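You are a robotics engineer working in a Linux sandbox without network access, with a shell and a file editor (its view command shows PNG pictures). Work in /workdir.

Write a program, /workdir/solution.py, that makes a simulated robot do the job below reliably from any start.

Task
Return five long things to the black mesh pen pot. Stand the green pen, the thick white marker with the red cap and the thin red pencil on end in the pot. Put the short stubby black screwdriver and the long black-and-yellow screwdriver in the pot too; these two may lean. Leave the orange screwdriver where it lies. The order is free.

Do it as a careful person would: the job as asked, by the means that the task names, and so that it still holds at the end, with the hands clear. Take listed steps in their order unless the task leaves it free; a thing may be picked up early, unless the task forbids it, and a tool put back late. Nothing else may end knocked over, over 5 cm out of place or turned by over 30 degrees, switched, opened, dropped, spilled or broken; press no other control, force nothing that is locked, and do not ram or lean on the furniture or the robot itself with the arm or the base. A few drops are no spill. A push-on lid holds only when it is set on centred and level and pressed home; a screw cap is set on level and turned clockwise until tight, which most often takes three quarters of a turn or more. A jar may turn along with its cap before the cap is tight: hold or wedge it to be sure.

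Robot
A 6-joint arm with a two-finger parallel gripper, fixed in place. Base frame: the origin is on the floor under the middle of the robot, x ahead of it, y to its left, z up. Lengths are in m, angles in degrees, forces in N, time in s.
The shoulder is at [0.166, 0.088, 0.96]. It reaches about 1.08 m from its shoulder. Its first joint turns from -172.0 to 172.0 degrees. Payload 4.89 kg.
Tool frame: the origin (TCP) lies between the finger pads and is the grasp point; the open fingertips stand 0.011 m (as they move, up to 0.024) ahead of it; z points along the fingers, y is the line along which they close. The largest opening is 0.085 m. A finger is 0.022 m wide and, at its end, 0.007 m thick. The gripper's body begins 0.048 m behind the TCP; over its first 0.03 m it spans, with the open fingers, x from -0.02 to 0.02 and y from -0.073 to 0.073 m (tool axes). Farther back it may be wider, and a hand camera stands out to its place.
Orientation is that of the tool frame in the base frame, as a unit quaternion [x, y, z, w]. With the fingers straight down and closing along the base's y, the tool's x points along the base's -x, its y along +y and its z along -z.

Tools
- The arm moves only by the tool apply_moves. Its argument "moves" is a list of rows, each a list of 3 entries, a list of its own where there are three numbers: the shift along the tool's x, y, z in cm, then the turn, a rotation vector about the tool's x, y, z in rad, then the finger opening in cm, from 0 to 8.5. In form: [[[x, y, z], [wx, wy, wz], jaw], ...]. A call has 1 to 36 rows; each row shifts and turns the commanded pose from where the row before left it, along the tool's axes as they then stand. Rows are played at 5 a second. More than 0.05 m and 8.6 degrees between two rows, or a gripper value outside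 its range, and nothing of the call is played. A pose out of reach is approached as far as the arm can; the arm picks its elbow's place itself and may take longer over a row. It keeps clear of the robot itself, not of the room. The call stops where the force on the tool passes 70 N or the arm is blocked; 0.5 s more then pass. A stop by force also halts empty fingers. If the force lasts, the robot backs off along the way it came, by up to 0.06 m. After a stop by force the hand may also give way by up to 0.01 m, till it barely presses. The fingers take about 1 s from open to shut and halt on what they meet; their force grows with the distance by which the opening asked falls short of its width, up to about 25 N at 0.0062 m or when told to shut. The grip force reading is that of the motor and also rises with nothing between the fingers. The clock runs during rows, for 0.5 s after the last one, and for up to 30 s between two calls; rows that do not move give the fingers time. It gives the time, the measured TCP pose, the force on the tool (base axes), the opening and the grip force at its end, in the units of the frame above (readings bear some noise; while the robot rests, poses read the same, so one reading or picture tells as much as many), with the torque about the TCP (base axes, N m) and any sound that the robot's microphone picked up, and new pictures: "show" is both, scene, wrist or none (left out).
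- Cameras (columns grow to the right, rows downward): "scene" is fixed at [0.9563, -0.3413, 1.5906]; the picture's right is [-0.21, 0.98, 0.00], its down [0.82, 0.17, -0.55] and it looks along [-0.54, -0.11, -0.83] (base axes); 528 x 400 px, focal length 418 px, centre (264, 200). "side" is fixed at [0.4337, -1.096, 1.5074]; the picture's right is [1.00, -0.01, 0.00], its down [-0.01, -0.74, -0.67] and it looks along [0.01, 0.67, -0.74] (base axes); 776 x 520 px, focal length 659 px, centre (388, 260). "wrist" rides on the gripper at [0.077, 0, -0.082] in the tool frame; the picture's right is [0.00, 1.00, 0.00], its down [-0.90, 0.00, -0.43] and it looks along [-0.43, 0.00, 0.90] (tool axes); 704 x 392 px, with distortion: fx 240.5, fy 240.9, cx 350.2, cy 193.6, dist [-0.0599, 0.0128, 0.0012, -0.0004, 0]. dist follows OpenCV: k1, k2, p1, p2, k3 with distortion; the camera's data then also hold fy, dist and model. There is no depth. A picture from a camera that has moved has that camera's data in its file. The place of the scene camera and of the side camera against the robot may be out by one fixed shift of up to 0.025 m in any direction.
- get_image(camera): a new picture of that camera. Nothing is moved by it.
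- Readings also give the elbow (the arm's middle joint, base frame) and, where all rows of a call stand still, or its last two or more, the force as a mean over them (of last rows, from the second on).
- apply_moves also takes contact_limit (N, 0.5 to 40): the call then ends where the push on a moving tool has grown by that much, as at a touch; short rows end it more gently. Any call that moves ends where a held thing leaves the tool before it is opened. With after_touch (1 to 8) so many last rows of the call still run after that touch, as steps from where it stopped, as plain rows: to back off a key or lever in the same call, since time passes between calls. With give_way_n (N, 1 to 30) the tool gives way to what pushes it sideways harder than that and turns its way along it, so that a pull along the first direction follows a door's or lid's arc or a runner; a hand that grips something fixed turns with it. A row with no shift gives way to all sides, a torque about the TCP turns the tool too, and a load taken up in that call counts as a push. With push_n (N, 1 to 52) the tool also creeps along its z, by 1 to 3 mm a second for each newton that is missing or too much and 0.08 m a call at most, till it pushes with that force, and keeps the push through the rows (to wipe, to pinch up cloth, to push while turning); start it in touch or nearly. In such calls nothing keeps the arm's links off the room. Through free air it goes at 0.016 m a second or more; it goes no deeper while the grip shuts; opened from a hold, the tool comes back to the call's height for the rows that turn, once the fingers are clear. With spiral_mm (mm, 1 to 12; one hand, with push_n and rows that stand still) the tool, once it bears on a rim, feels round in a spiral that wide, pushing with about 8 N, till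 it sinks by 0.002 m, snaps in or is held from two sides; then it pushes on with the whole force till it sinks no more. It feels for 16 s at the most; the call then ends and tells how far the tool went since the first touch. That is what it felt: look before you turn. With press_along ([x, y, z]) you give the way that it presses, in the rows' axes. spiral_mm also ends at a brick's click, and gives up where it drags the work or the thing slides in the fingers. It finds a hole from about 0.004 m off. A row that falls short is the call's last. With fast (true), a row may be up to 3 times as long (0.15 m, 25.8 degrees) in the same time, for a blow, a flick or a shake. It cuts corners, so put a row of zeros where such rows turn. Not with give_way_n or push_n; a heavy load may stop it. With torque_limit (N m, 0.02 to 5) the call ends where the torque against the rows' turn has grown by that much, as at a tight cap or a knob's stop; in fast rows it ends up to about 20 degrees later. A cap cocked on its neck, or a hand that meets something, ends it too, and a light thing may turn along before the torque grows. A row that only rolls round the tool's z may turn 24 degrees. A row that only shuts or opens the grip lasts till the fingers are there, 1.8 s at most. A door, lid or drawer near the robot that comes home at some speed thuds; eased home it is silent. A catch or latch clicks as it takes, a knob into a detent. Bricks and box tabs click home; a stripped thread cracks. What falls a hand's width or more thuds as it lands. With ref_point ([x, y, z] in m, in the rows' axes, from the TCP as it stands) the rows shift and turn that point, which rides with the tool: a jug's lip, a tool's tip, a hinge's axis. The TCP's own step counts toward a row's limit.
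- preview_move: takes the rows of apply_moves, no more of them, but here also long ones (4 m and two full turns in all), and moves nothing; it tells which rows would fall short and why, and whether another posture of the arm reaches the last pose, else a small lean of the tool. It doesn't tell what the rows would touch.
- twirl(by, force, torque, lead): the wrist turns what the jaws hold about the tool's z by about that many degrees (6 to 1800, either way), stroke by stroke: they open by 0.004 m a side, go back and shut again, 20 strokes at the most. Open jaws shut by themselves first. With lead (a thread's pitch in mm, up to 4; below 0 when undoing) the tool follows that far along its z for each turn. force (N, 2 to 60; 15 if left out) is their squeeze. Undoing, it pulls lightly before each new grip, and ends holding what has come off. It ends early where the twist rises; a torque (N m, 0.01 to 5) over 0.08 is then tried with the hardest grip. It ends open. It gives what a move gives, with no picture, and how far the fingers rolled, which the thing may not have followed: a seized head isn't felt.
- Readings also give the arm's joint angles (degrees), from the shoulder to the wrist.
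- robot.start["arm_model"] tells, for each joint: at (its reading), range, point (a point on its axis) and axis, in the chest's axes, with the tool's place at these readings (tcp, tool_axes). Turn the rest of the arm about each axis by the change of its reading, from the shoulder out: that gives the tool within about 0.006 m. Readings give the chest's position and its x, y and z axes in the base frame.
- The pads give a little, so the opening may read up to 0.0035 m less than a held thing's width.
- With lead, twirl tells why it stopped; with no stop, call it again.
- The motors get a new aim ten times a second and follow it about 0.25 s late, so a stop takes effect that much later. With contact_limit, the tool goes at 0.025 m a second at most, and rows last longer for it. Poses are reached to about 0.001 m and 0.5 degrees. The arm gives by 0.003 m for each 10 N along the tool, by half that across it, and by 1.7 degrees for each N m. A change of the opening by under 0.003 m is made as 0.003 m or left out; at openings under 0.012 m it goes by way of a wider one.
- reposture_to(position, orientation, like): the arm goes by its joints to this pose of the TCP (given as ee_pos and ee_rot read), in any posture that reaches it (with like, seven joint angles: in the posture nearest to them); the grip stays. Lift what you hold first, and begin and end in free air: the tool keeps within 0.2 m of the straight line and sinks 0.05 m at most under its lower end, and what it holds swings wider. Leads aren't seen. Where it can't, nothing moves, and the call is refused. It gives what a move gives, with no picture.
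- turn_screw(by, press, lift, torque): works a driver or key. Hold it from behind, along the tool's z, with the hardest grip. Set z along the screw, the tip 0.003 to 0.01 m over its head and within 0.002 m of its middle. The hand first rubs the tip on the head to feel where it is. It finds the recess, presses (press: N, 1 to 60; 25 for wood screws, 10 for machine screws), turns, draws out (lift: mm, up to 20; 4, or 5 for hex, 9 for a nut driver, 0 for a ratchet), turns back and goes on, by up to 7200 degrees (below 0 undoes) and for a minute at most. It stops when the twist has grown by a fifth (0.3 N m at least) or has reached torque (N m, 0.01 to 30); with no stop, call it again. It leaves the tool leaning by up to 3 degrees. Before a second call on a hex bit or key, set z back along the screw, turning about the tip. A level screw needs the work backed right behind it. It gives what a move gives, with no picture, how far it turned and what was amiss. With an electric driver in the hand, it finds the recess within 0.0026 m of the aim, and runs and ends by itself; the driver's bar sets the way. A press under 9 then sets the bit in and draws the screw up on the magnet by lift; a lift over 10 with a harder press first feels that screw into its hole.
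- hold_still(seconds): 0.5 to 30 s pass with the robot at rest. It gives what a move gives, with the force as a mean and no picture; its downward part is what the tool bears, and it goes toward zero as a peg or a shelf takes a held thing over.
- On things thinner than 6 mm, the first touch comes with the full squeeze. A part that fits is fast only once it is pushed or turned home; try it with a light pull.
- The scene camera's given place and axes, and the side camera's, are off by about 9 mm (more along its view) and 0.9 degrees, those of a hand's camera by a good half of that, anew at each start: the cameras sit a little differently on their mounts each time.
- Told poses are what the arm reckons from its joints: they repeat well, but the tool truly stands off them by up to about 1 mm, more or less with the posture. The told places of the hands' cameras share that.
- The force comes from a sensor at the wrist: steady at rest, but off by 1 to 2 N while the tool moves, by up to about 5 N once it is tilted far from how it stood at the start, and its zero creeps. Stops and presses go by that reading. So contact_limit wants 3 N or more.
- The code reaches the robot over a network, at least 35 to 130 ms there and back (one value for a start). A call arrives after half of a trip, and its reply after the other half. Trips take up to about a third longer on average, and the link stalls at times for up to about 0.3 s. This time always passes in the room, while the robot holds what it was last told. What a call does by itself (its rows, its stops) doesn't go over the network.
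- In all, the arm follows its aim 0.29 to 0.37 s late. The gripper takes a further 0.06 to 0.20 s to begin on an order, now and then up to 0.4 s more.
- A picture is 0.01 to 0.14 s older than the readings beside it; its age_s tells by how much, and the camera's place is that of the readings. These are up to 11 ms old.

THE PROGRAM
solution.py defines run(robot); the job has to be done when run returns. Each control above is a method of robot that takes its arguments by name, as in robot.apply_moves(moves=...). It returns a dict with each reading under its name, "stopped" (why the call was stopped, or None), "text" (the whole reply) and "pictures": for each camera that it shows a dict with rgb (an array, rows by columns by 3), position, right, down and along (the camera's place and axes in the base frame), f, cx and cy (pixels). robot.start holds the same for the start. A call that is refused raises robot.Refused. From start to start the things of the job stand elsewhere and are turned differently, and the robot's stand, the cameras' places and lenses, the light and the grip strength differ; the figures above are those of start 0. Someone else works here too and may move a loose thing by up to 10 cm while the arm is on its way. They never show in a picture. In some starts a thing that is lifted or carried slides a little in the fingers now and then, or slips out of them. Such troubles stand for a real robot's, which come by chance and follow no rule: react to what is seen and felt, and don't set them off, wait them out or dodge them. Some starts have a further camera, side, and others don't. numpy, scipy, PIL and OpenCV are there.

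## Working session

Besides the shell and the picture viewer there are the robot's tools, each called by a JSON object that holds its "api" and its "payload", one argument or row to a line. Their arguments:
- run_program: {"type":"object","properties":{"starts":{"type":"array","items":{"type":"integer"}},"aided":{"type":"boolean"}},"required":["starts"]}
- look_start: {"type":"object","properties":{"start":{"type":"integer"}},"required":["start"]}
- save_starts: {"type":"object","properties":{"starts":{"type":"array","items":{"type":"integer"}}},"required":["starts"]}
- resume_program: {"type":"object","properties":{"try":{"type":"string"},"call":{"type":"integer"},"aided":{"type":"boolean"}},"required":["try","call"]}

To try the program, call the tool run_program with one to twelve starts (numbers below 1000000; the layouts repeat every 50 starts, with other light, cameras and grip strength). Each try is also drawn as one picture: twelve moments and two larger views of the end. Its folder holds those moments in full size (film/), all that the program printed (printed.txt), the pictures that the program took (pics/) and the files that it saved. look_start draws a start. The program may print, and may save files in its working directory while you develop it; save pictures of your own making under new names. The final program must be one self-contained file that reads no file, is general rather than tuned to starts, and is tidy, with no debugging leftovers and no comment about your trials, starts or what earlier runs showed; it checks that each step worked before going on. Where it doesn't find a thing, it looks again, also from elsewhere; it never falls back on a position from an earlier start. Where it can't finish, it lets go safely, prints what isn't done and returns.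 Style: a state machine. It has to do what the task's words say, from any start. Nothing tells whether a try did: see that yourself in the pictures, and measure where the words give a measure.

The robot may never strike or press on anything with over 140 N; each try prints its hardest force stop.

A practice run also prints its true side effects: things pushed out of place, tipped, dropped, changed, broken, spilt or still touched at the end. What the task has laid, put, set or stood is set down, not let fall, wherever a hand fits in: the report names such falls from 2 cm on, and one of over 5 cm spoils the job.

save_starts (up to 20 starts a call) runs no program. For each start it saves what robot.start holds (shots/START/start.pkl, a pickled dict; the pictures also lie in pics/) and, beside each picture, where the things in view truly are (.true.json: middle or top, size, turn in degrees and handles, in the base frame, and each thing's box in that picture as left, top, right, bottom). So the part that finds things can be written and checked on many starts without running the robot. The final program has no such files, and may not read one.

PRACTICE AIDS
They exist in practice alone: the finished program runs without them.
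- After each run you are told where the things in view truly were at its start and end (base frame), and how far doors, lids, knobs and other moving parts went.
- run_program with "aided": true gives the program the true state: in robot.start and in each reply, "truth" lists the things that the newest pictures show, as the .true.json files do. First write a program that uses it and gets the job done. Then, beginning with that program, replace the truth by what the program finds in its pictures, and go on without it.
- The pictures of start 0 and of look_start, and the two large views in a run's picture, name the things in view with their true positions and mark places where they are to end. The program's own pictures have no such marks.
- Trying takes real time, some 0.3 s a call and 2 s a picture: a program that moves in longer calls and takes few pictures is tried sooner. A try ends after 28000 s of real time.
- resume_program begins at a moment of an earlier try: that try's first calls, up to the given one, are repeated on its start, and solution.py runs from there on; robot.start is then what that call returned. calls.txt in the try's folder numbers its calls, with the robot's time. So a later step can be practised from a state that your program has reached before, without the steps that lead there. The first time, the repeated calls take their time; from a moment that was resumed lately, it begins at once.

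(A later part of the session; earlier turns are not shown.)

{"api": "run_program", "payload": {
  "starts": [160,161,162,163,164,165,166,167,168,169,170,171],
  "aided": true
}}

```text
start 160: the program ran to its end; ended at 333 s after 165 calls; force stops 0; side effects: none; picture: runs/036_start160/film.png
truly, at the start (base frame, m): pen middle [0.33, 0.794, 0.755], turned -67.0 degrees; pen pot middle [0.78, 0.486, 0.799], turned -39.0 degrees; marker pen middle [0.266, 0.663, 0.759], turned -35.0 degrees; pencil middle [0.569, 0.566, 0.754], turned 113.0 degrees; stubby screwdriver middle [0.434, 0.486, 0.766], turned 12.0 degrees; flat screwdriver middle [0.535, 0.35, 0.765], turned -90.0 degrees; parts scale tare button middle [0.584, 0.135, 0.769], slid to -0.0 (shut 0.0, open 0.002)
truly, at the end (base frame, m): pen middle [0.765, 0.465, 0.824], turned -135.0 degrees; pen pot middle [0.781, 0.488, 0.799], turned -38.0 degrees; marker pen middle [0.79, 0.466, 0.821], turned 30.0 degrees; pencil middle [0.755, 0.504, 0.839], turned 156.0 degrees; stubby screwdriver middle [0.793, 0.499, 0.801], turned -140.0 degrees; flat screwdriver middle [0.744, 0.476, 0.857], turned 12.0 degrees; cross screwdriver middle [0.885, 0.388, 0.765], turned -4.0 degrees; pliers middle [0.852, 0.251, 0.758], turned -102.0 degrees; red power slider middle [0.94, 0.5, 0.783], slid to 0.011 (shut 0.0, open 0.011); white data plug at the switch middle [0.876, 0.565, 0.765], turned -90.0 degrees; insulating tape middle [0.965, 0.315, 0.759], turned -90.0 degrees; network switch middle [0.923, 0.55, 0.765], turned -90.0 degrees; empty tape core middle [0.95, 0.25, 0.759], turned -90.0 degrees; fifth left parts cabinet drawer middle [1.135, 0.347, 0.956], slid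 to 0.0 (shut 0.0, open 0.125); parts scale middle [0.67, 0.19, 0.759], turned -90.0 degrees; orange rescue stick middle [0.772, 0.627, 0.754], turned -15.0 degrees
truly, parts that move: parts scale tare button slides from 0 (shut) to 2 (open) mm: -0 at the start, -0 to -0 on the way, -0 at the end; left arrow key slides from 0 (shut) to 2 (open) mm: -0 at the start, -0 to -0 on the way, -0 at the end; down arrow key slides from 0 (shut) to 2 (open) mm: -0 at the start, -0 to -0 on the way, -0 at the end; right Ctrl key slides from 0 (shut) to 2 (open) mm: -0 at the start, -0 to -0 on the way, -0 at the end; Alt Gr key slides from 0 (shut) to 2 (open) mm: -0 at the start, -0 to -0 on the way, -0 at the end; right arrow key slides from 0 (shut) to 2 (open) mm: -0 at the start, -0 to -0 on the way, -0 at the end; space bar slides from 0 (shut) to 2 (open) mm: -0 at the start, -0 to -0 on the way, -0 at the end; up arrow key slides from 0 (shut) to 2 (open) mm: -0 at the start, -0 to -0 on the way, -0 at the end

start 161: the program ran to its end; ended at 366 s after 183 calls; force stops 0; side effects: none; picture: runs/036_start161/film.png
truly, at the start (base frame, m): pen middle [0.726, -0.361, 0.755], turned -21.0 degrees; pen pot middle [0.425, -0.751, 0.799], turned 96.0 degrees; marker pen middle [0.496, -0.77, 0.759], turned 92.0 degrees; pencil middle [0.64, -0.469, 0.754], turned 32.0 degrees; stubby screwdriver middle [0.403, -0.349, 0.766], turned 143.0 degrees; flat screwdriver middle [0.269, -0.633, 0.765], turned 95.0 degrees
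truly, at the end (base frame, m): pen middle [0.411, -0.732, 0.824], turned -62.0 degrees; pen pot middle [0.427, -0.753, 0.799], turned 96.0 degrees; marker pen middle [0.408, -0.763, 0.821], turned -68.0 degrees; pencil middle [0.448, -0.73, 0.839], turned 48.0 degrees; stubby screwdriver middle [0.436, -0.766, 0.801], turned 124.0 degrees; flat screwdriver middle [0.423, -0.713, 0.856], turned -86.0 degrees; cross screwdriver middle [0.338, -0.935, 0.765], turned -94.0 degrees; parts scale middle [0.14, -0.72, 0.759], turned 180.0 degrees; pliers middle [0.201, -0.902, 0.758], turned 168.0 degrees; red power slider middle [0.45, -0.99, 0.783], slid to 0.011 (shut 0.0, open 0.011); white data plug at the switch middle [0.515, -0.926, 0.765], turned -180.0 degrees; orange rescue stick middle [0.577, -0.822, 0.754], turned -105.0 degrees; blue backup stick middle [0.587, -0.775, 0.754], turned -70.0 degrees; parts scale tare button middle [0.085, -0.634, 0.769], slid to -0.0 (shut 0.0, open 0.002); insulating tape middle [0.265, -1.015, 0.759], turned 180.0 degrees; network switch middle [0.5, -0.973, 0.765], turned -180.0 degrees
truly, parts that move: right arrow key slides from 0 (shut) to 2 (open) mm: -0 at the start, -0 to -0 on the way, -0 at the end; down arrow key slides from 0 (shut) to 2 (open) mm: -0 at the start, -0 to -0 on the way, -0 at the end; up arrow key slides from 0 (shut) to 2 (open) mm: -0 at the start, -0 to -0 on the way, -0 at the end; left arrow key slides from 0 (shut) to 2 (open) mm: -0 at the start, -0 to -0 on the way, -0 at the end; right Shift key slides from 0 (shut) to 2 (open) mm: -0 at the start, -0 to -0 on the way, -0 at the end; Alt Gr key slides from 0 (shut) to 2 (open) mm: -0 at the start, -0 to -0 on the way, -0 at the end; right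 Ctrl key slides from 0 (shut) to 2 (open) mm: -0 at the start, -0 to -0 on the way, -0 at the end; space bar slides from 0 (shut) to 2 (open) mm: -0 at the start, -0 to -0 on the way, -0 at the end

start 162: the program ran to its end; ended at 447 s after 213 calls; force stops 0; side effects: none; picture: runs/036_start162/film.png
truly, at the start (base frame, m): pen middle [0.717, -0.295, 0.755], turned -9.0 degrees; pen pot middle [0.451, -0.735, 0.799], turned 178.0 degrees; marker pen middle [0.775, -0.484, 0.759], turned 1.0 degrees; pencil middle [0.591, -0.41, 0.754], turned -46.0 degrees; stubby screwdriver middle [0.377, -0.483, 0.766], turned -179.0 degrees; flat screwdriver middle [0.25, -0.585, 0.765], turned -180.0 degrees
truly, at the end (base frame, m): pen middle [0.433, -0.726, 0.823], turned -22.0 degrees; pen pot middle [0.454, -0.735, 0.799], turned 176.0 degrees; marker pen middle [0.438, -0.747, 0.821], turned -66.0 degrees; pencil middle [0.468, -0.708, 0.839], turned 81.0 degrees; stubby screwdriver middle [0.465, -0.747, 0.801], turned 127.0 degrees; flat screwdriver middle [0.443, -0.699, 0.857], turned -88.0 degrees; blue backup stick middle [0.537, -0.775, 0.754], turned -70.0 degrees; orange rescue stick middle [0.527, -0.822, 0.754], turned -105.0 degrees; cross screwdriver middle [0.288, -0.935, 0.765], turned -94.0 degrees; white data plug at the switch middle [0.465, -0.926, 0.765], turned -180.0 degrees; red power slider middle [0.4, -0.99, 0.783], slid to 0.011 (shut 0.0, open 0.011); network switch middle [0.45, -0.973, 0.765], turned -180.0 degrees; memory card middle [0.604, -0.728, 0.751], turned 162.0 degrees; memory card middle [0.598, -0.678, 0.751], turned -140.0 degrees; spare drive middle [0.6, -0.788, 0.751], turned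 -156.0 degrees; pliers middle [0.151, -0.902, 0.758], turned 168.0 degrees
truly, parts that move: left arrow key slides from 0 (shut) to 2 (open) mm: -0 at the start, -0 to -0 on the way, -0 at the end; down arrow key slides from 0 (shut) to 2 (open) mm: -0 at the start, -0 to -0 on the way, -0 at the end; right Ctrl key slides from 0 (shut) to 2 (open) mm: -0 at the start, -0 to -0 on the way, -0 at the end; Alt Gr key slides from 0 (shut) to 2 (open) mm: -0 at the start, -0 to -0 on the way, -0 at the end; right arrow key slides from 0 (shut) to 2 (open) mm: -0 at the start, -0 to -0 on the way, -0 at the end; up arrow key slides from 0 (shut) to 2 (open) mm: -0 at the start, -0 to -0 on the way, -0 at the end; space bar slides from 0 (shut) to 2 (open) mm: -0 at the start, -0 to -0 on the way, -0 at the end; full stop key slides from 0 (shut) to 2 (open) mm: -0 at the start, -0 to -0 on the way, -0 at the end

start 163: the program ran to its end; ended at 511 s after 237 calls; force stops 0; side effects: none; picture: runs/036_start163/film.png
truly, at the start (base frame, m): pen middle [0.608, -0.471, 0.755], turned 44.0 degrees; pen pot middle [0.294, -0.763, 0.799], turned -12.0 degrees; marker pen middle [0.781, -0.496, 0.759], turned 142.0 degrees; pencil middle [0.339, -0.476, 0.754], turned 178.0 degrees; stubby screwdriver middle [0.46, -0.405, 0.766], turned 103.0 degrees; flat screwdriver middle [0.422, -0.779, 0.765], turned 91.0 degrees
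truly, at the end (base frame, m): pen middle [0.275, -0.748, 0.824], turned 142.0 degrees; pen pot middle [0.296, -0.765, 0.799], turned -13.0 degrees; marker pen middle [0.276, -0.775, 0.821], turned -76.0 degrees; pencil middle [0.317, -0.742, 0.839], turned -123.0 degrees; stubby screwdriver middle [0.304, -0.779, 0.801], turned 118.0 degrees; flat screwdriver middle [0.29, -0.727, 0.852], turned -77.0 degrees; parts scale middle [0.14, -0.77, 0.759], turned 180.0 degrees; parts scale tare button middle [0.085, -0.684, 0.769], slid to -0.0 (shut 0.0, open 0.002); pliers middle [0.2, -0.952, 0.758], turned 168.0 degrees; nut middle [-0.048, -0.698, 0.768], turned 180.0 degrees; cross screwdriver middle [0.338, -0.985, 0.765], turned -94.0 degrees; nut middle [-0.074, -0.73, 0.768], turned -155.0 degrees; steel parts dish middle [-0.07, -0.71, 0.771], turned 180.0 degrees; nut middle [-0.092, -0.694, 0.768], turned -130.0 degrees; sponge middle [-0.085, -0.85, 0.766]; empty tape core middle [0.2, -1.05, 0.759], turned 180.0 degrees
truly, parts that move: right Ctrl key slides from 0 (shut) to 2 (open) mm: -0 at the start, -0 to -0 on the way, -0 at the end; Alt Gr key slides from 0 (shut) to 2 (open) mm: -0 at the start, -0 to -0 on the way, -0 at the end; right Shift key slides from 0 (shut) to 2 (open) mm: -0 at the start, -0 to -0 on the way, -0 at the end; Slash key slides from 0 (shut) to 2 (open) mm: -0 at the start, -0 to -0 on the way, -0 at the end; full stop key slides from 0 (shut) to 2 (open) mm: -0 at the start, -0 to -0 on the way, -0 at the end; Comma key slides from 0 (shut) to 2 (open) mm: -0 at the start, -0 to -0 on the way, -0 at the end; Enter key slides from 0 (shut) to 2 (open) mm: -0 at the start, -0 to -0 on the way, -0 at the end; right arrow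 key slides from 0 (shut) to 2 (open) mm: -0 at the start, -0 to -0 on the way, -0 at the end

start 164: the program ran to its end; ended at 428 s after 222 calls; force stops 0; side effects: none; picture: runs/036_start164/film.png
truly, at the start (base frame, m): pen middle [0.404, 0.791, 0.755], turned -34.0 degrees; pen pot middle [0.703, 0.34, 0.799], turned 1.0 degrees; marker pen middle [0.338, 0.617, 0.759], turned -102.0 degrees; pencil middle [0.435, 0.445, 0.754], turned 124.0 degrees; stubby screwdriver middle [0.307, 0.334, 0.766], turned -139.0 degrees; flat screwdriver middle [0.535, 0.3, 0.765], turned -90.0 degrees; parts scale tare button middle [0.584, 0.085, 0.769], slid to -0.0 (shut 0.0, open 0.002); parts scale middle [0.67, 0.14, 0.759], turned -90.0 degrees; nut middle [0.598, -0.048, 0.768], turned -90.0 degrees; steel parts dish middle [0.61, -0.07, 0.771], turned -90.0 degrees; nut middle [0.63, -0.074, 0.768], turned -65.0 degrees; nut middle [0.594, -0.092, 0.768], turned -40.0 degrees; sponge middle [0.75, -0.085, 0.766]; pliers middle [0.852, 0.201, 0.758], turned -102.0 degrees
truly, at the end (base frame, m): pen middle [0.681, 0.327, 0.824], turned 49.0 degrees; pen pot middle [0.704, 0.341, 0.799], turned 1.0 degrees; marker pen middle [0.708, 0.322, 0.821], turned 25.0 degrees; pencil middle [0.681, 0.362, 0.84], turned 133.0 degrees; stubby screwdriver middle [0.715, 0.352, 0.801], turned -146.0 degrees; flat screwdriver middle [0.664, 0.339, 0.853], turned 5.0 degrees; parts scale middle [0.67, 0.14, 0.759], turned -90.0 degrees; pliers middle [0.852, 0.201, 0.758], turned -102.0 degrees; cross screwdriver middle [0.885, 0.338, 0.765], turned -4.0 degrees; empty tape core middle [0.95, 0.2, 0.759], turned -90.0 degrees; insulating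 tape middle [0.965, 0.265, 0.759], turned -90.0 degrees; red power slider middle [0.94, 0.45, 0.783], slid to 0.011 (shut 0.0, open 0.011); bolt middle [1.105, 0.257, 1.008], turned -87.0 degrees; bolt middle [1.101, 0.333, 1.008], turned -95.0 degrees; hex key middle [1.097, 0.102, 1.05], turned -87.0 degrees; white data plug at the switch middle [0.876, 0.515, 0.765], turned -90.0 degrees
truly, parts that move: parts scale tare button slides from 0 (shut) to 2 (open) mm: -0 at the start, -0 to -0 on the way, -0 at the end; left arrow key slides from 0 (shut) to 2 (open) mm: -0 at the start, -0 to -0 on the way, -0 at the end; down arrow key slides from 0 (shut) to 2 (open) mm: -0 at the start, -0 to -0 on the way, -0 at the end; right Ctrl key slides from 0 (shut) to 2 (open) mm: -0 at the start, -0 to -0 on the way, -0 at the end; right arrow key slides from 0 (shut) to 2 (open) mm: -0 at the start, -0 to -0 on the way, -0 at the end; Alt Gr key slides from 0 (shut) to 2 (open) mm: -0 at the start, -0 to -0 on the way, -0 at the end; up arrow key slides from 0 (shut) to 2 (open) mm: -0 at the start, -0 to -0 on the way, -0 at the end; space bar slides from 0 (shut) to 2 (open) mm: -0 at the start, -0 to -0 on the way, -0 at the end
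carry: stopped in row 12: the held thing left the tool; the commanded pose is now the measured one
take: stopped in row 6: the held thing left the tool; the commanded pose is now the measured one

start 165: the program ran to its end; ended at 416 s after 201 calls; force stops 0; side effects: none; picture: runs/036_start165/film.png
truly, at the start (base frame, m): pen middle [0.441, 0.879, 0.755], turned 107.0 degrees; pen pot middle [0.667, 0.249, 0.799], turned 72.0 degrees; marker pen middle [0.459, 0.647, 0.759], turned 99.0 degrees; pencil middle [0.4, 0.373, 0.754], turned 84.0 degrees; stubby screwdriver middle [0.398, 0.151, 0.766], turned 169.0 degrees; flat screwdriver middle [0.535, 0.25, 0.765], turned -90.0 degrees
truly, at the end (base frame, m): pen middle [0.649, 0.231, 0.824], turned 24.0 degrees; pen pot middle [0.669, 0.25, 0.799], turned 71.0 degrees; marker pen middle [0.68, 0.231, 0.821], turned 20.0 degrees; pencil middle [0.647, 0.273, 0.839], turned 142.0 degrees; stubby screwdriver middle [0.682, 0.259, 0.801], turned -141.0 degrees; flat screwdriver middle [0.63, 0.248, 0.858], turned -2.0 degrees; parts scale middle [0.67, 0.09, 0.759], turned -90.0 degrees; parts scale tare button middle [0.584, 0.035, 0.769], slid to -0.0 (shut 0.0, open 0.002); pliers middle [0.852, 0.151, 0.758], turned -102.0 degrees; nut middle [0.598, -0.098, 0.768], turned -90.0 degrees; cross screwdriver middle [0.885, 0.288, 0.765], turned -4.0 degrees; nut middle [0.63, -0.124, 0.768], turned -65.0 degrees; steel parts dish middle [0.61, -0.12, 0.771], turned -90.0 degrees; empty tape core middle [0.95, 0.15, 0.759], turned -90.0 degrees; sponge middle [0.75, -0.135, 0.766]; insulating tape middle [0.965, 0.215, 0.759], turned -90.0 degrees
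truly, parts that move: Alt Gr key slides from 0 (shut) to 2 (open) mm: -0 at the start, -0 to -0 on the way, -0 at the end; space bar slides from 0 (shut) to 2 (open) mm: -0 at the start, -0 to -0 on the way, -0 at the end; right Ctrl key slides from 0 (shut) to 2 (open) mm: -0 at the start, -0 to -0 on the way, -0 at the end; left arrow key slides from 0 (shut) to 2 (open) mm: -0 at the start, -0 to -0 on the way, -0 at the end; down arrow key slides from 0 (shut) to 2 (open) mm: -0 at the start, -0 to -0 on the way, -0 at the end; M key slides from 0 (shut) to 2 (open) mm: -0 at the start, -0 to -0 on the way, -0 at the end; N key slides from 0 (shut) to 2 (open) mm: -0 at the start, -0 to -0 on the way, -0 at the end; Alt key slides from 0 (shut) to 2 (open) mm: -0 at the start, -0 to -0 on the way, -0 at the end

start 166: the program ran to its end; ended at 376 s after 183 calls; force stops 0; side effects: none; picture: runs/036_start166/film.png
truly, at the start (base frame, m): pen middle [0.706, -0.362, 0.755], turned -157.0 degrees; pen pot middle [0.272, -0.719, 0.799], turned 99.0 degrees; marker pen middle [0.735, -0.46, 0.759], turned -144.0 degrees; pencil middle [0.465, -0.479, 0.754], turned 9.0 degrees; stubby screwdriver middle [0.512, -0.384, 0.766], turned 85.0 degrees; flat screwdriver middle [0.345, -0.634, 0.765], turned 1.0 degrees; parts scale middle [0.09, -0.72, 0.759], turned 180.0 degrees
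truly, at the end (base frame, m): pen middle [0.254, -0.701, 0.824], turned 139.0 degrees; pen pot middle [0.273, -0.72, 0.799], turned 100.0 degrees; marker pen middle [0.254, -0.728, 0.821], turned -78.0 degrees; pencil middle [0.297, -0.699, 0.839], turned 48.0 degrees; stubby screwdriver middle [0.281, -0.733, 0.801], turned 115.0 degrees; flat screwdriver middle [0.279, -0.682, 0.859], turned -105.0 degrees; parts scale middle [0.09, -0.72, 0.759], turned 180.0 degrees; pliers middle [0.151, -0.902, 0.758], turned 168.0 degrees; cross screwdriver middle [0.288, -0.935, 0.765], turned -94.0 degrees; steel parts dish middle [-0.12, -0.66, 0.771], turned 180.0 degrees; nut middle [-0.124, -0.68, 0.768], turned -155.0 degrees; nut middle [-0.142, -0.644, 0.768], turned -130.0 degrees; empty tape core middle [0.15, -1.0, 0.759], turned 180.0 degrees
truly, parts that move: left arrow key slides from 0 (shut) to 2 (open) mm: -0 at the start, -0 to -0 on the way, -0 at the end; right Ctrl key slides from 0 (shut) to 2 (open) mm: -0 at the start, -0 to -0 on the way, -0 at the end; down arrow key slides from 0 (shut) to 2 (open) mm: -0 at the start, -0 to -0 on the way, -0 at the end; Alt Gr key slides from 0 (shut) to 2 (open) mm: -0 at the start, -0 to -0 on the way, -0 at the end; right arrow key slides from 0 (shut) to 2 (open) mm: -0 at the start, -0 to -0 on the way, -0 at the end; up arrow key slides from 0 (shut) to 2 (open) mm: -0 at the start, -0 to -0 on the way, -0 at the end; space bar slides from 0 (shut) to 2 (open) mm: -0 at the start, -0 to -0 on the way, -0 at the end; full stop key slides from 0 (shut) to 2 (open) mm: -0 at the start, -0 to -0 on the way, -0 at the end

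start 167: the program ran to its end; ended at 448 s after 228 calls; force stops 0; side effects: none; picture: runs/036_start167/film.png
truly, at the start (base frame, m): pen middle [0.68, -0.512, 0.755], turned 131.0 degrees; pen pot middle [0.281, -0.801, 0.799], turned 42.0 degrees; marker pen middle [0.524, -0.52, 0.759], turned -140.0 degrees; pencil middle [0.373, -0.379, 0.754], turned 136.0 degrees; stubby screwdriver middle [0.328, -0.552, 0.766], turned -44.0 degrees; flat screwdriver middle [0.467, -0.655, 0.765], turned -171.0 degrees
truly, at the end (base frame, m): pen middle [0.267, -0.781, 0.824], turned 121.0 degrees; pen pot middle [0.282, -0.803, 0.799], turned 42.0 degrees; marker pen middle [0.259, -0.804, 0.821], turned -77.0 degrees; pencil middle [0.305, -0.783, 0.839], turned -127.0 degrees; stubby screwdriver middle [0.294, -0.817, 0.801], turned 33.0 degrees; flat screwdriver middle [0.284, -0.765, 0.859], turned -104.0 degrees; parts scale middle [0.09, -0.77, 0.759], turned 180.0 degrees; pliers middle [0.15, -0.952, 0.758], turned 168.0 degrees; cross screwdriver middle [0.288, -0.985, 0.765], turned -94.0 degrees; empty tape core middle [0.15, -1.05, 0.759], turned 180.0 degrees; insulating tape middle [0.215, -1.065, 0.759], turned 180.0 degrees; steel parts dish middle [-0.12, -0.71, 0.771], turned 180.0 degrees; red power slider middle [0.4, -1.04, 0.783], slid to 0.011 (shut 0.0, open 0.011); sponge middle [-0.135, -0.85, 0.766]; bolt middle [0.207, -1.205, 1.008], turned -177.0 degrees; white data plug at the switch middle [0.465, -0.976, 0.765], turned 180.0 degrees
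truly, parts that move: Alt Gr key slides from 0 (shut) to 2 (open) mm: -0 at the start, -0 to -0 on the way, -0 at the end; right Ctrl key slides from 0 (shut) to 2 (open) mm: -0 at the start, -0 to -0 on the way, -0 at the end; right arrow key slides from 0 (shut) to 2 (open) mm: -0 at the start, -0 to -0 on the way, -0 at the end; space bar slides from 0 (shut) to 2 (open) mm: -0 at the start, -0 to -0 on the way, -0 at the end; up arrow key slides from 0 (shut) to 2 (open) mm: -0 at the start, -0 to -0 on the way, -0 at the end; Comma key slides from 0 (shut) to 2 (open) mm: -0 at the start, -0 to -0 on the way, -0 at the end; full stop key slides from 0 (shut) to 2 (open) mm: -0 at the start, -0 to -0 on the way, -0 at the end; M key slides from 0 (shut) to 2 (open) mm: -0 at the start, -0 to -0 on the way, -0 at the end
The stubby screwdriver doesn't show in the fingers as it should.

start 168: the program ran to its end; ended at 438 s after 219 calls; force stops 0; side effects: none; picture: runs/036_start168/film.png
truly, at the start (base frame, m): pen middle [0.862, -0.372, 0.755], turned 53.0 degrees; pen pot middle [0.337, -0.757, 0.799], turned -174.0 degrees; marker pen middle [0.825, -0.473, 0.759], turned 8.0 degrees; pencil middle [0.601, -0.381, 0.754], turned 72.0 degrees; stubby screwdriver middle [0.39, -0.534, 0.766], turned 104.0 degrees; flat screwdriver middle [0.403, -0.637, 0.765], turned 12.0 degrees
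truly, at the end (base frame, m): pen middle [0.322, -0.737, 0.824], turned -68.0 degrees; pen pot middle [0.339, -0.759, 0.799], turned -174.0 degrees; marker pen middle [0.32, -0.768, 0.821], turned -74.0 degrees; pencil middle [0.362, -0.738, 0.839], turned 50.0 degrees; stubby screwdriver middle [0.348, -0.771, 0.801], turned 118.0 degrees; flat screwdriver middle [0.338, -0.719, 0.857], turned -90.0 degrees; parts scale middle [0.19, -0.77, 0.759], turned 180.0 degrees; parts scale tare button middle [0.135, -0.684, 0.769], slid to -0.0 (shut 0.0, open 0.002); pliers middle [0.251, -0.952, 0.758], turned 168.0 degrees; nut middle [0.002, -0.698, 0.768], turned -180.0 degrees; steel parts dish middle [-0.02, -0.71, 0.771], turned 180.0 degrees; cross screwdriver middle [0.388, -0.985, 0.765], turned -94.0 degrees; nut middle [-0.042, -0.694, 0.768], turned -130.0 degrees; empty tape core middle [0.25, -1.05, 0.759], turned 180.0 degrees; insulating tape middle [0.315, -1.065, 0.759], turned 180.0 degrees
truly, parts that move: space bar slides from 0 (shut) to 2 (open) mm: -0 at the start, -0 to -0 on the way, -0 at the end; Alt Gr key slides from 0 (shut) to 2 (open) mm: -0 at the start, -0 to -0 on the way, -0 at the end; right Ctrl key slides from 0 (shut) to 2 (open) mm: -0 at the start, -0 to -0 on the way, -0 at the end; left arrow key slides from 0 (shut) to 2 (open) mm: -0 at the start, -0 to -0 on the way, -0 at the end; Alt key slides from 0 (shut) to 2 (open) mm: -0 at the start, -0 to -0 on the way, -0 at the end; Menu key slides from 0 (shut) to 2 (open) mm: -0 at the start, -0 to -0 on the way, -0 at the end; down arrow key slides from 0 (shut) to 2 (open) mm: -0 at the start, -0 to -0 on the way, -0 at the end; N key slides from 0 (shut) to 2 (open)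 mm: -0 at the start, -0 to -0 on the way, -0 at the end

start 169: the program ran to its end; ended at 339 s after 165 calls; force stops 0; side effects: none; picture: runs/036_start169/film.png
truly, at the start (base frame, m): pen middle [0.575, -0.456, 0.755], turned 123.0 degrees; pen pot middle [0.406, -0.709, 0.799], turned -33.0 degrees; marker pen middle [0.75, -0.39, 0.759], turned 109.0 degrees; pencil middle [0.521, -0.595, 0.754], turned -18.0 degrees; stubby screwdriver middle [0.474, -0.399, 0.766], turned -84.0 degrees; flat screwdriver middle [0.29, -0.592, 0.765], turned 99.0 degrees; parts scale tare button middle [0.085, -0.634, 0.769], slid to -0.0 (shut 0.0, open 0.002); parts scale middle [0.14, -0.72, 0.759], turned 180.0 degrees
truly, at the end (base frame, m): pen middle [0.386, -0.693, 0.824], turned -47.0 degrees; pen pot middle [0.407, -0.71, 0.799], turned -34.0 degrees; marker pen middle [0.391, -0.721, 0.821], turned -67.0 degrees; pencil middle [0.428, -0.687, 0.84], turned -142.0 degrees; stubby screwdriver middle [0.418, -0.722, 0.801], turned 125.0 degrees; flat screwdriver middle [0.4, -0.672, 0.858], turned -91.0 degrees; parts scale middle [0.14, -0.72, 0.759], turned 180.0 degrees; cross screwdriver middle [0.338, -0.935, 0.765], turned -94.0 degrees; pliers middle [0.201, -0.902, 0.758], turned 168.0 degrees; parts scale tare button middle [0.085, -0.634, 0.769], slid to -0.0 (shut 0.0, open 0.002); blue backup stick middle [0.587, -0.775, 0.754], turned -70.0 degrees; orange rescue stick middle [0.577, -0.822, 0.754], turned -105.0 degrees; red power slider middle [0.45, -0.99, 0.783], slid to 0.011 (shut 0.0, open 0.011); white data plug at the switch middle [0.515, -0.926, 0.765], turned -180.0 degrees; insulating tape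 middle [0.265, -1.015, 0.759], turned 180.0 degrees; empty tape core middle [0.2, -1.0, 0.759], turned 180.0 degrees
truly, parts that move: parts scale tare button slides from 0 (shut) to 2 (open) mm: -0 at the start, -0 to -0 on the way, -0 at the end; right Ctrl key slides from 0 (shut) to 2 (open) mm: -0 at the start, -0 to -0 on the way, -0 at the end; Alt Gr key slides from 0 (shut) to 2 (open) mm: -0 at the start, -0 to -0 on the way, -0 at the end; right Shift key slides from 0 (shut) to 2 (open) mm: -0 at the start, -0 to -0 on the way, -0 at the end; Slash key slides from 0 (shut) to 2 (open) mm: -0 at the start, -0 to -0 on the way, -0 at the end; full stop key slides from 0 (shut) to 2 (open) mm: -0 at the start, -0 to -0 on the way, -0 at the end; Comma key slides from 0 (shut) to 2 (open) mm: -0 at the start, -0 to -0 on the way, -0 at the end; right arrow key slides from 0 (shut) to 2 (open) mm: -0 at the start, -0 to -0 on the way, -0 at the end

start 170: the program ran to its end; ended at 609 s after 332 calls; force stops 0; side effects: none; picture: runs/036_start170/film.png
truly, at the start (base frame, m): pen middle [0.31, 0.757, 0.755], turned 146.0 degrees; pen pot middle [0.711, 0.283, 0.799], turned -146.0 degrees; marker pen middle [0.313, 0.585, 0.759], turned 146.0 degrees; pencil middle [0.457, 0.435, 0.754], turned -104.0 degrees; stubby screwdriver middle [0.289, 0.275, 0.766], turned 121.0 degrees; flat screwdriver middle [0.499, 0.255, 0.765], turned 180.0 degrees
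truly, at the end (base frame, m): pen middle [0.701, 0.265, 0.824], turned -140.0 degrees; pen pot middle [0.714, 0.286, 0.799], turned -146.0 degrees; marker pen middle [0.725, 0.266, 0.821], turned 18.0 degrees; pencil middle [0.686, 0.301, 0.839], turned 172.0 degrees; stubby screwdriver middle [0.728, 0.294, 0.801], turned -147.0 degrees; flat screwdriver middle [0.684, 0.276, 0.858], turned 30.0 degrees; parts scale middle [0.67, 0.09, 0.759], turned -90.0 degrees; pliers middle [0.852, 0.151, 0.758], turned -102.0 degrees; cross screwdriver middle [0.885, 0.288, 0.765], turned -4.0 degrees; empty tape core middle [0.95, 0.15, 0.759], turned -90.0 degrees; insulating tape middle [0.965, 0.215, 0.759], turned -90.0 degrees; red power slider middle [0.94, 0.4, 0.783], slid to 0.011 (shut 0.0, open 0.011); bolt middle [1.101, 0.283, 1.008], turned -95.0 degrees; steel parts dish middle [0.61, -0.12, 0.771], turned -90.0 degrees; sponge middle [0.75, -0.135, 0.766]; white data plug at the switch middle [0.876, 0.465, 0.765], turned -90.0 degrees
truly, parts that move: Alt Gr key slides from 0 (shut) to 2 (open) mm: -0 at the start, -0 to -0 on the way, -0 at the end; right Ctrl key slides from 0 (shut) to 2 (open) mm: -0 at the start, -0 to -0 on the way, -0 at the end; space bar slides from 0 (shut) to 2 (open) mm: -0 at the start, -0 to -0 on the way, -0 at the end; Comma key slides from 0 (shut) to 2 (open) mm: -0 at the start, -0 to -0 on the way, -0 at the end; full stop key slides from 0 (shut) to 2 (open) mm: -0 at the start, -0 to -0 on the way, -0 at the end; M key slides from 0 (shut) to 2 (open) mm: -0 at the start, -0 to -0 on the way, -0 at the end; Slash key slides from 0 (shut) to 2 (open) mm: -0 at the start, -0 to -0 on the way, -0 at the end; N key slides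 from 0 (shut) to 2 (open) mm: -0 at the start, -0 to -0 on the way, -0 at the end
take: stopped in row 8: the held thing left the tool; the commanded pose is now the measured one
take: stopped in row 5: the held thing left the tool; the commanded pose is now the measured one
carry: stopped in row 21: the held thing left the tool; the commanded pose is now the measured one
take: stopped in row 7: the held thing left the tool; the commanded pose is now the measured one
take: stopped in row 6: the held thing left the tool; the commanded pose is now the measured one
take: stopped in row 5: the held thing left the tool; the commanded pose is now the measured one
carry: stopped in row 5: the held thing left the tool; the commanded pose is now the measured one

start 171: the program ran to its end; ended at 330 s after 165 calls; force stops 0; side effects: none; picture: runs/036_start171/film.png
truly, at the start (base frame, m): pen middle [0.816, -0.544, 0.755], turned 2.0 degrees; pen pot middle [0.464, -0.849, 0.799], turned -13.0 degrees; marker pen middle [0.516, -0.378, 0.759], turned 169.0 degrees; pencil middle [0.54, -0.485, 0.754], turned 1.0 degrees; stubby screwdriver middle [0.381, -0.543, 0.766], turned -15.0 degrees; flat screwdriver middle [0.3, -0.635, 0.765], turned 180.0 degrees
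truly, at the end (base frame, m): pen middle [0.445, -0.832, 0.824], turned -57.0 degrees; pen pot middle [0.465, -0.85, 0.799], turned -12.0 degrees; marker pen middle [0.445, -0.862, 0.821], turned -68.0 degrees; pencil middle [0.486, -0.826, 0.839], turned 55.0 degrees; stubby screwdriver middle [0.474, -0.862, 0.801], turned 122.0 degrees; flat screwdriver middle [0.455, -0.812, 0.854], turned -72.0 degrees; cross screwdriver middle [0.338, -0.985, 0.765], turned -94.0 degrees; red power slider middle [0.45, -1.04, 0.783], slid to 0.011 (shut 0.0, open 0.011); white data plug at the switch middle [0.515, -0.976, 0.765], turned 180.0 degrees; pliers middle [0.2, -0.952, 0.758], turned 168.0 degrees; orange rescue stick middle [0.577, -0.872, 0.754], turned -105.0 degrees; network switch middle [0.5, -1.023, 0.765], turned 180.0 degrees; blue backup stick middle [0.587, -0.825, 0.754], turned -70.0 degrees; bolt middle [0.333, -1.201, 1.008], turned 174.0 degrees; parts scale middle [0.14, -0.77, 0.759], turned 180.0 degrees; insulating tape middle [0.265, -1.065, 0.759], turned 180.0 degrees
truly, parts that move: left arrow key slides from 0 (shut) to 2 (open) mm: -0 at the start, -0 to -0 on the way, -0 at the end; down arrow key slides from 0 (shut) to 2 (open) mm: -0 at the start, -0 to -0 on the way, -0 at the end; right Ctrl key slides from 0 (shut) to 2 (open) mm: -0 at the start, -0 to -0 on the way, -0 at the end; Alt Gr key slides from 0 (shut) to 2 (open) mm: -0 at the start, -0 to -0 on the way, -0 at the end; right arrow key slides from 0 (shut) to 2 (open) mm: -0 at the start, -0 to -0 on the way, -0 at the end; up arrow key slides from 0 (shut) to 2 (open) mm: -0 at the start, -0 to -0 on the way, -0 at the end; space bar slides from 0 (shut) to 2 (open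) mm: -0 at the start, -0 to -0 on the way, -0 at the end; parts scale tare button slides from 0 (shut) to 2 (open) mm: -0 at the start, -0 to -0 on the way, -0 at the end
```

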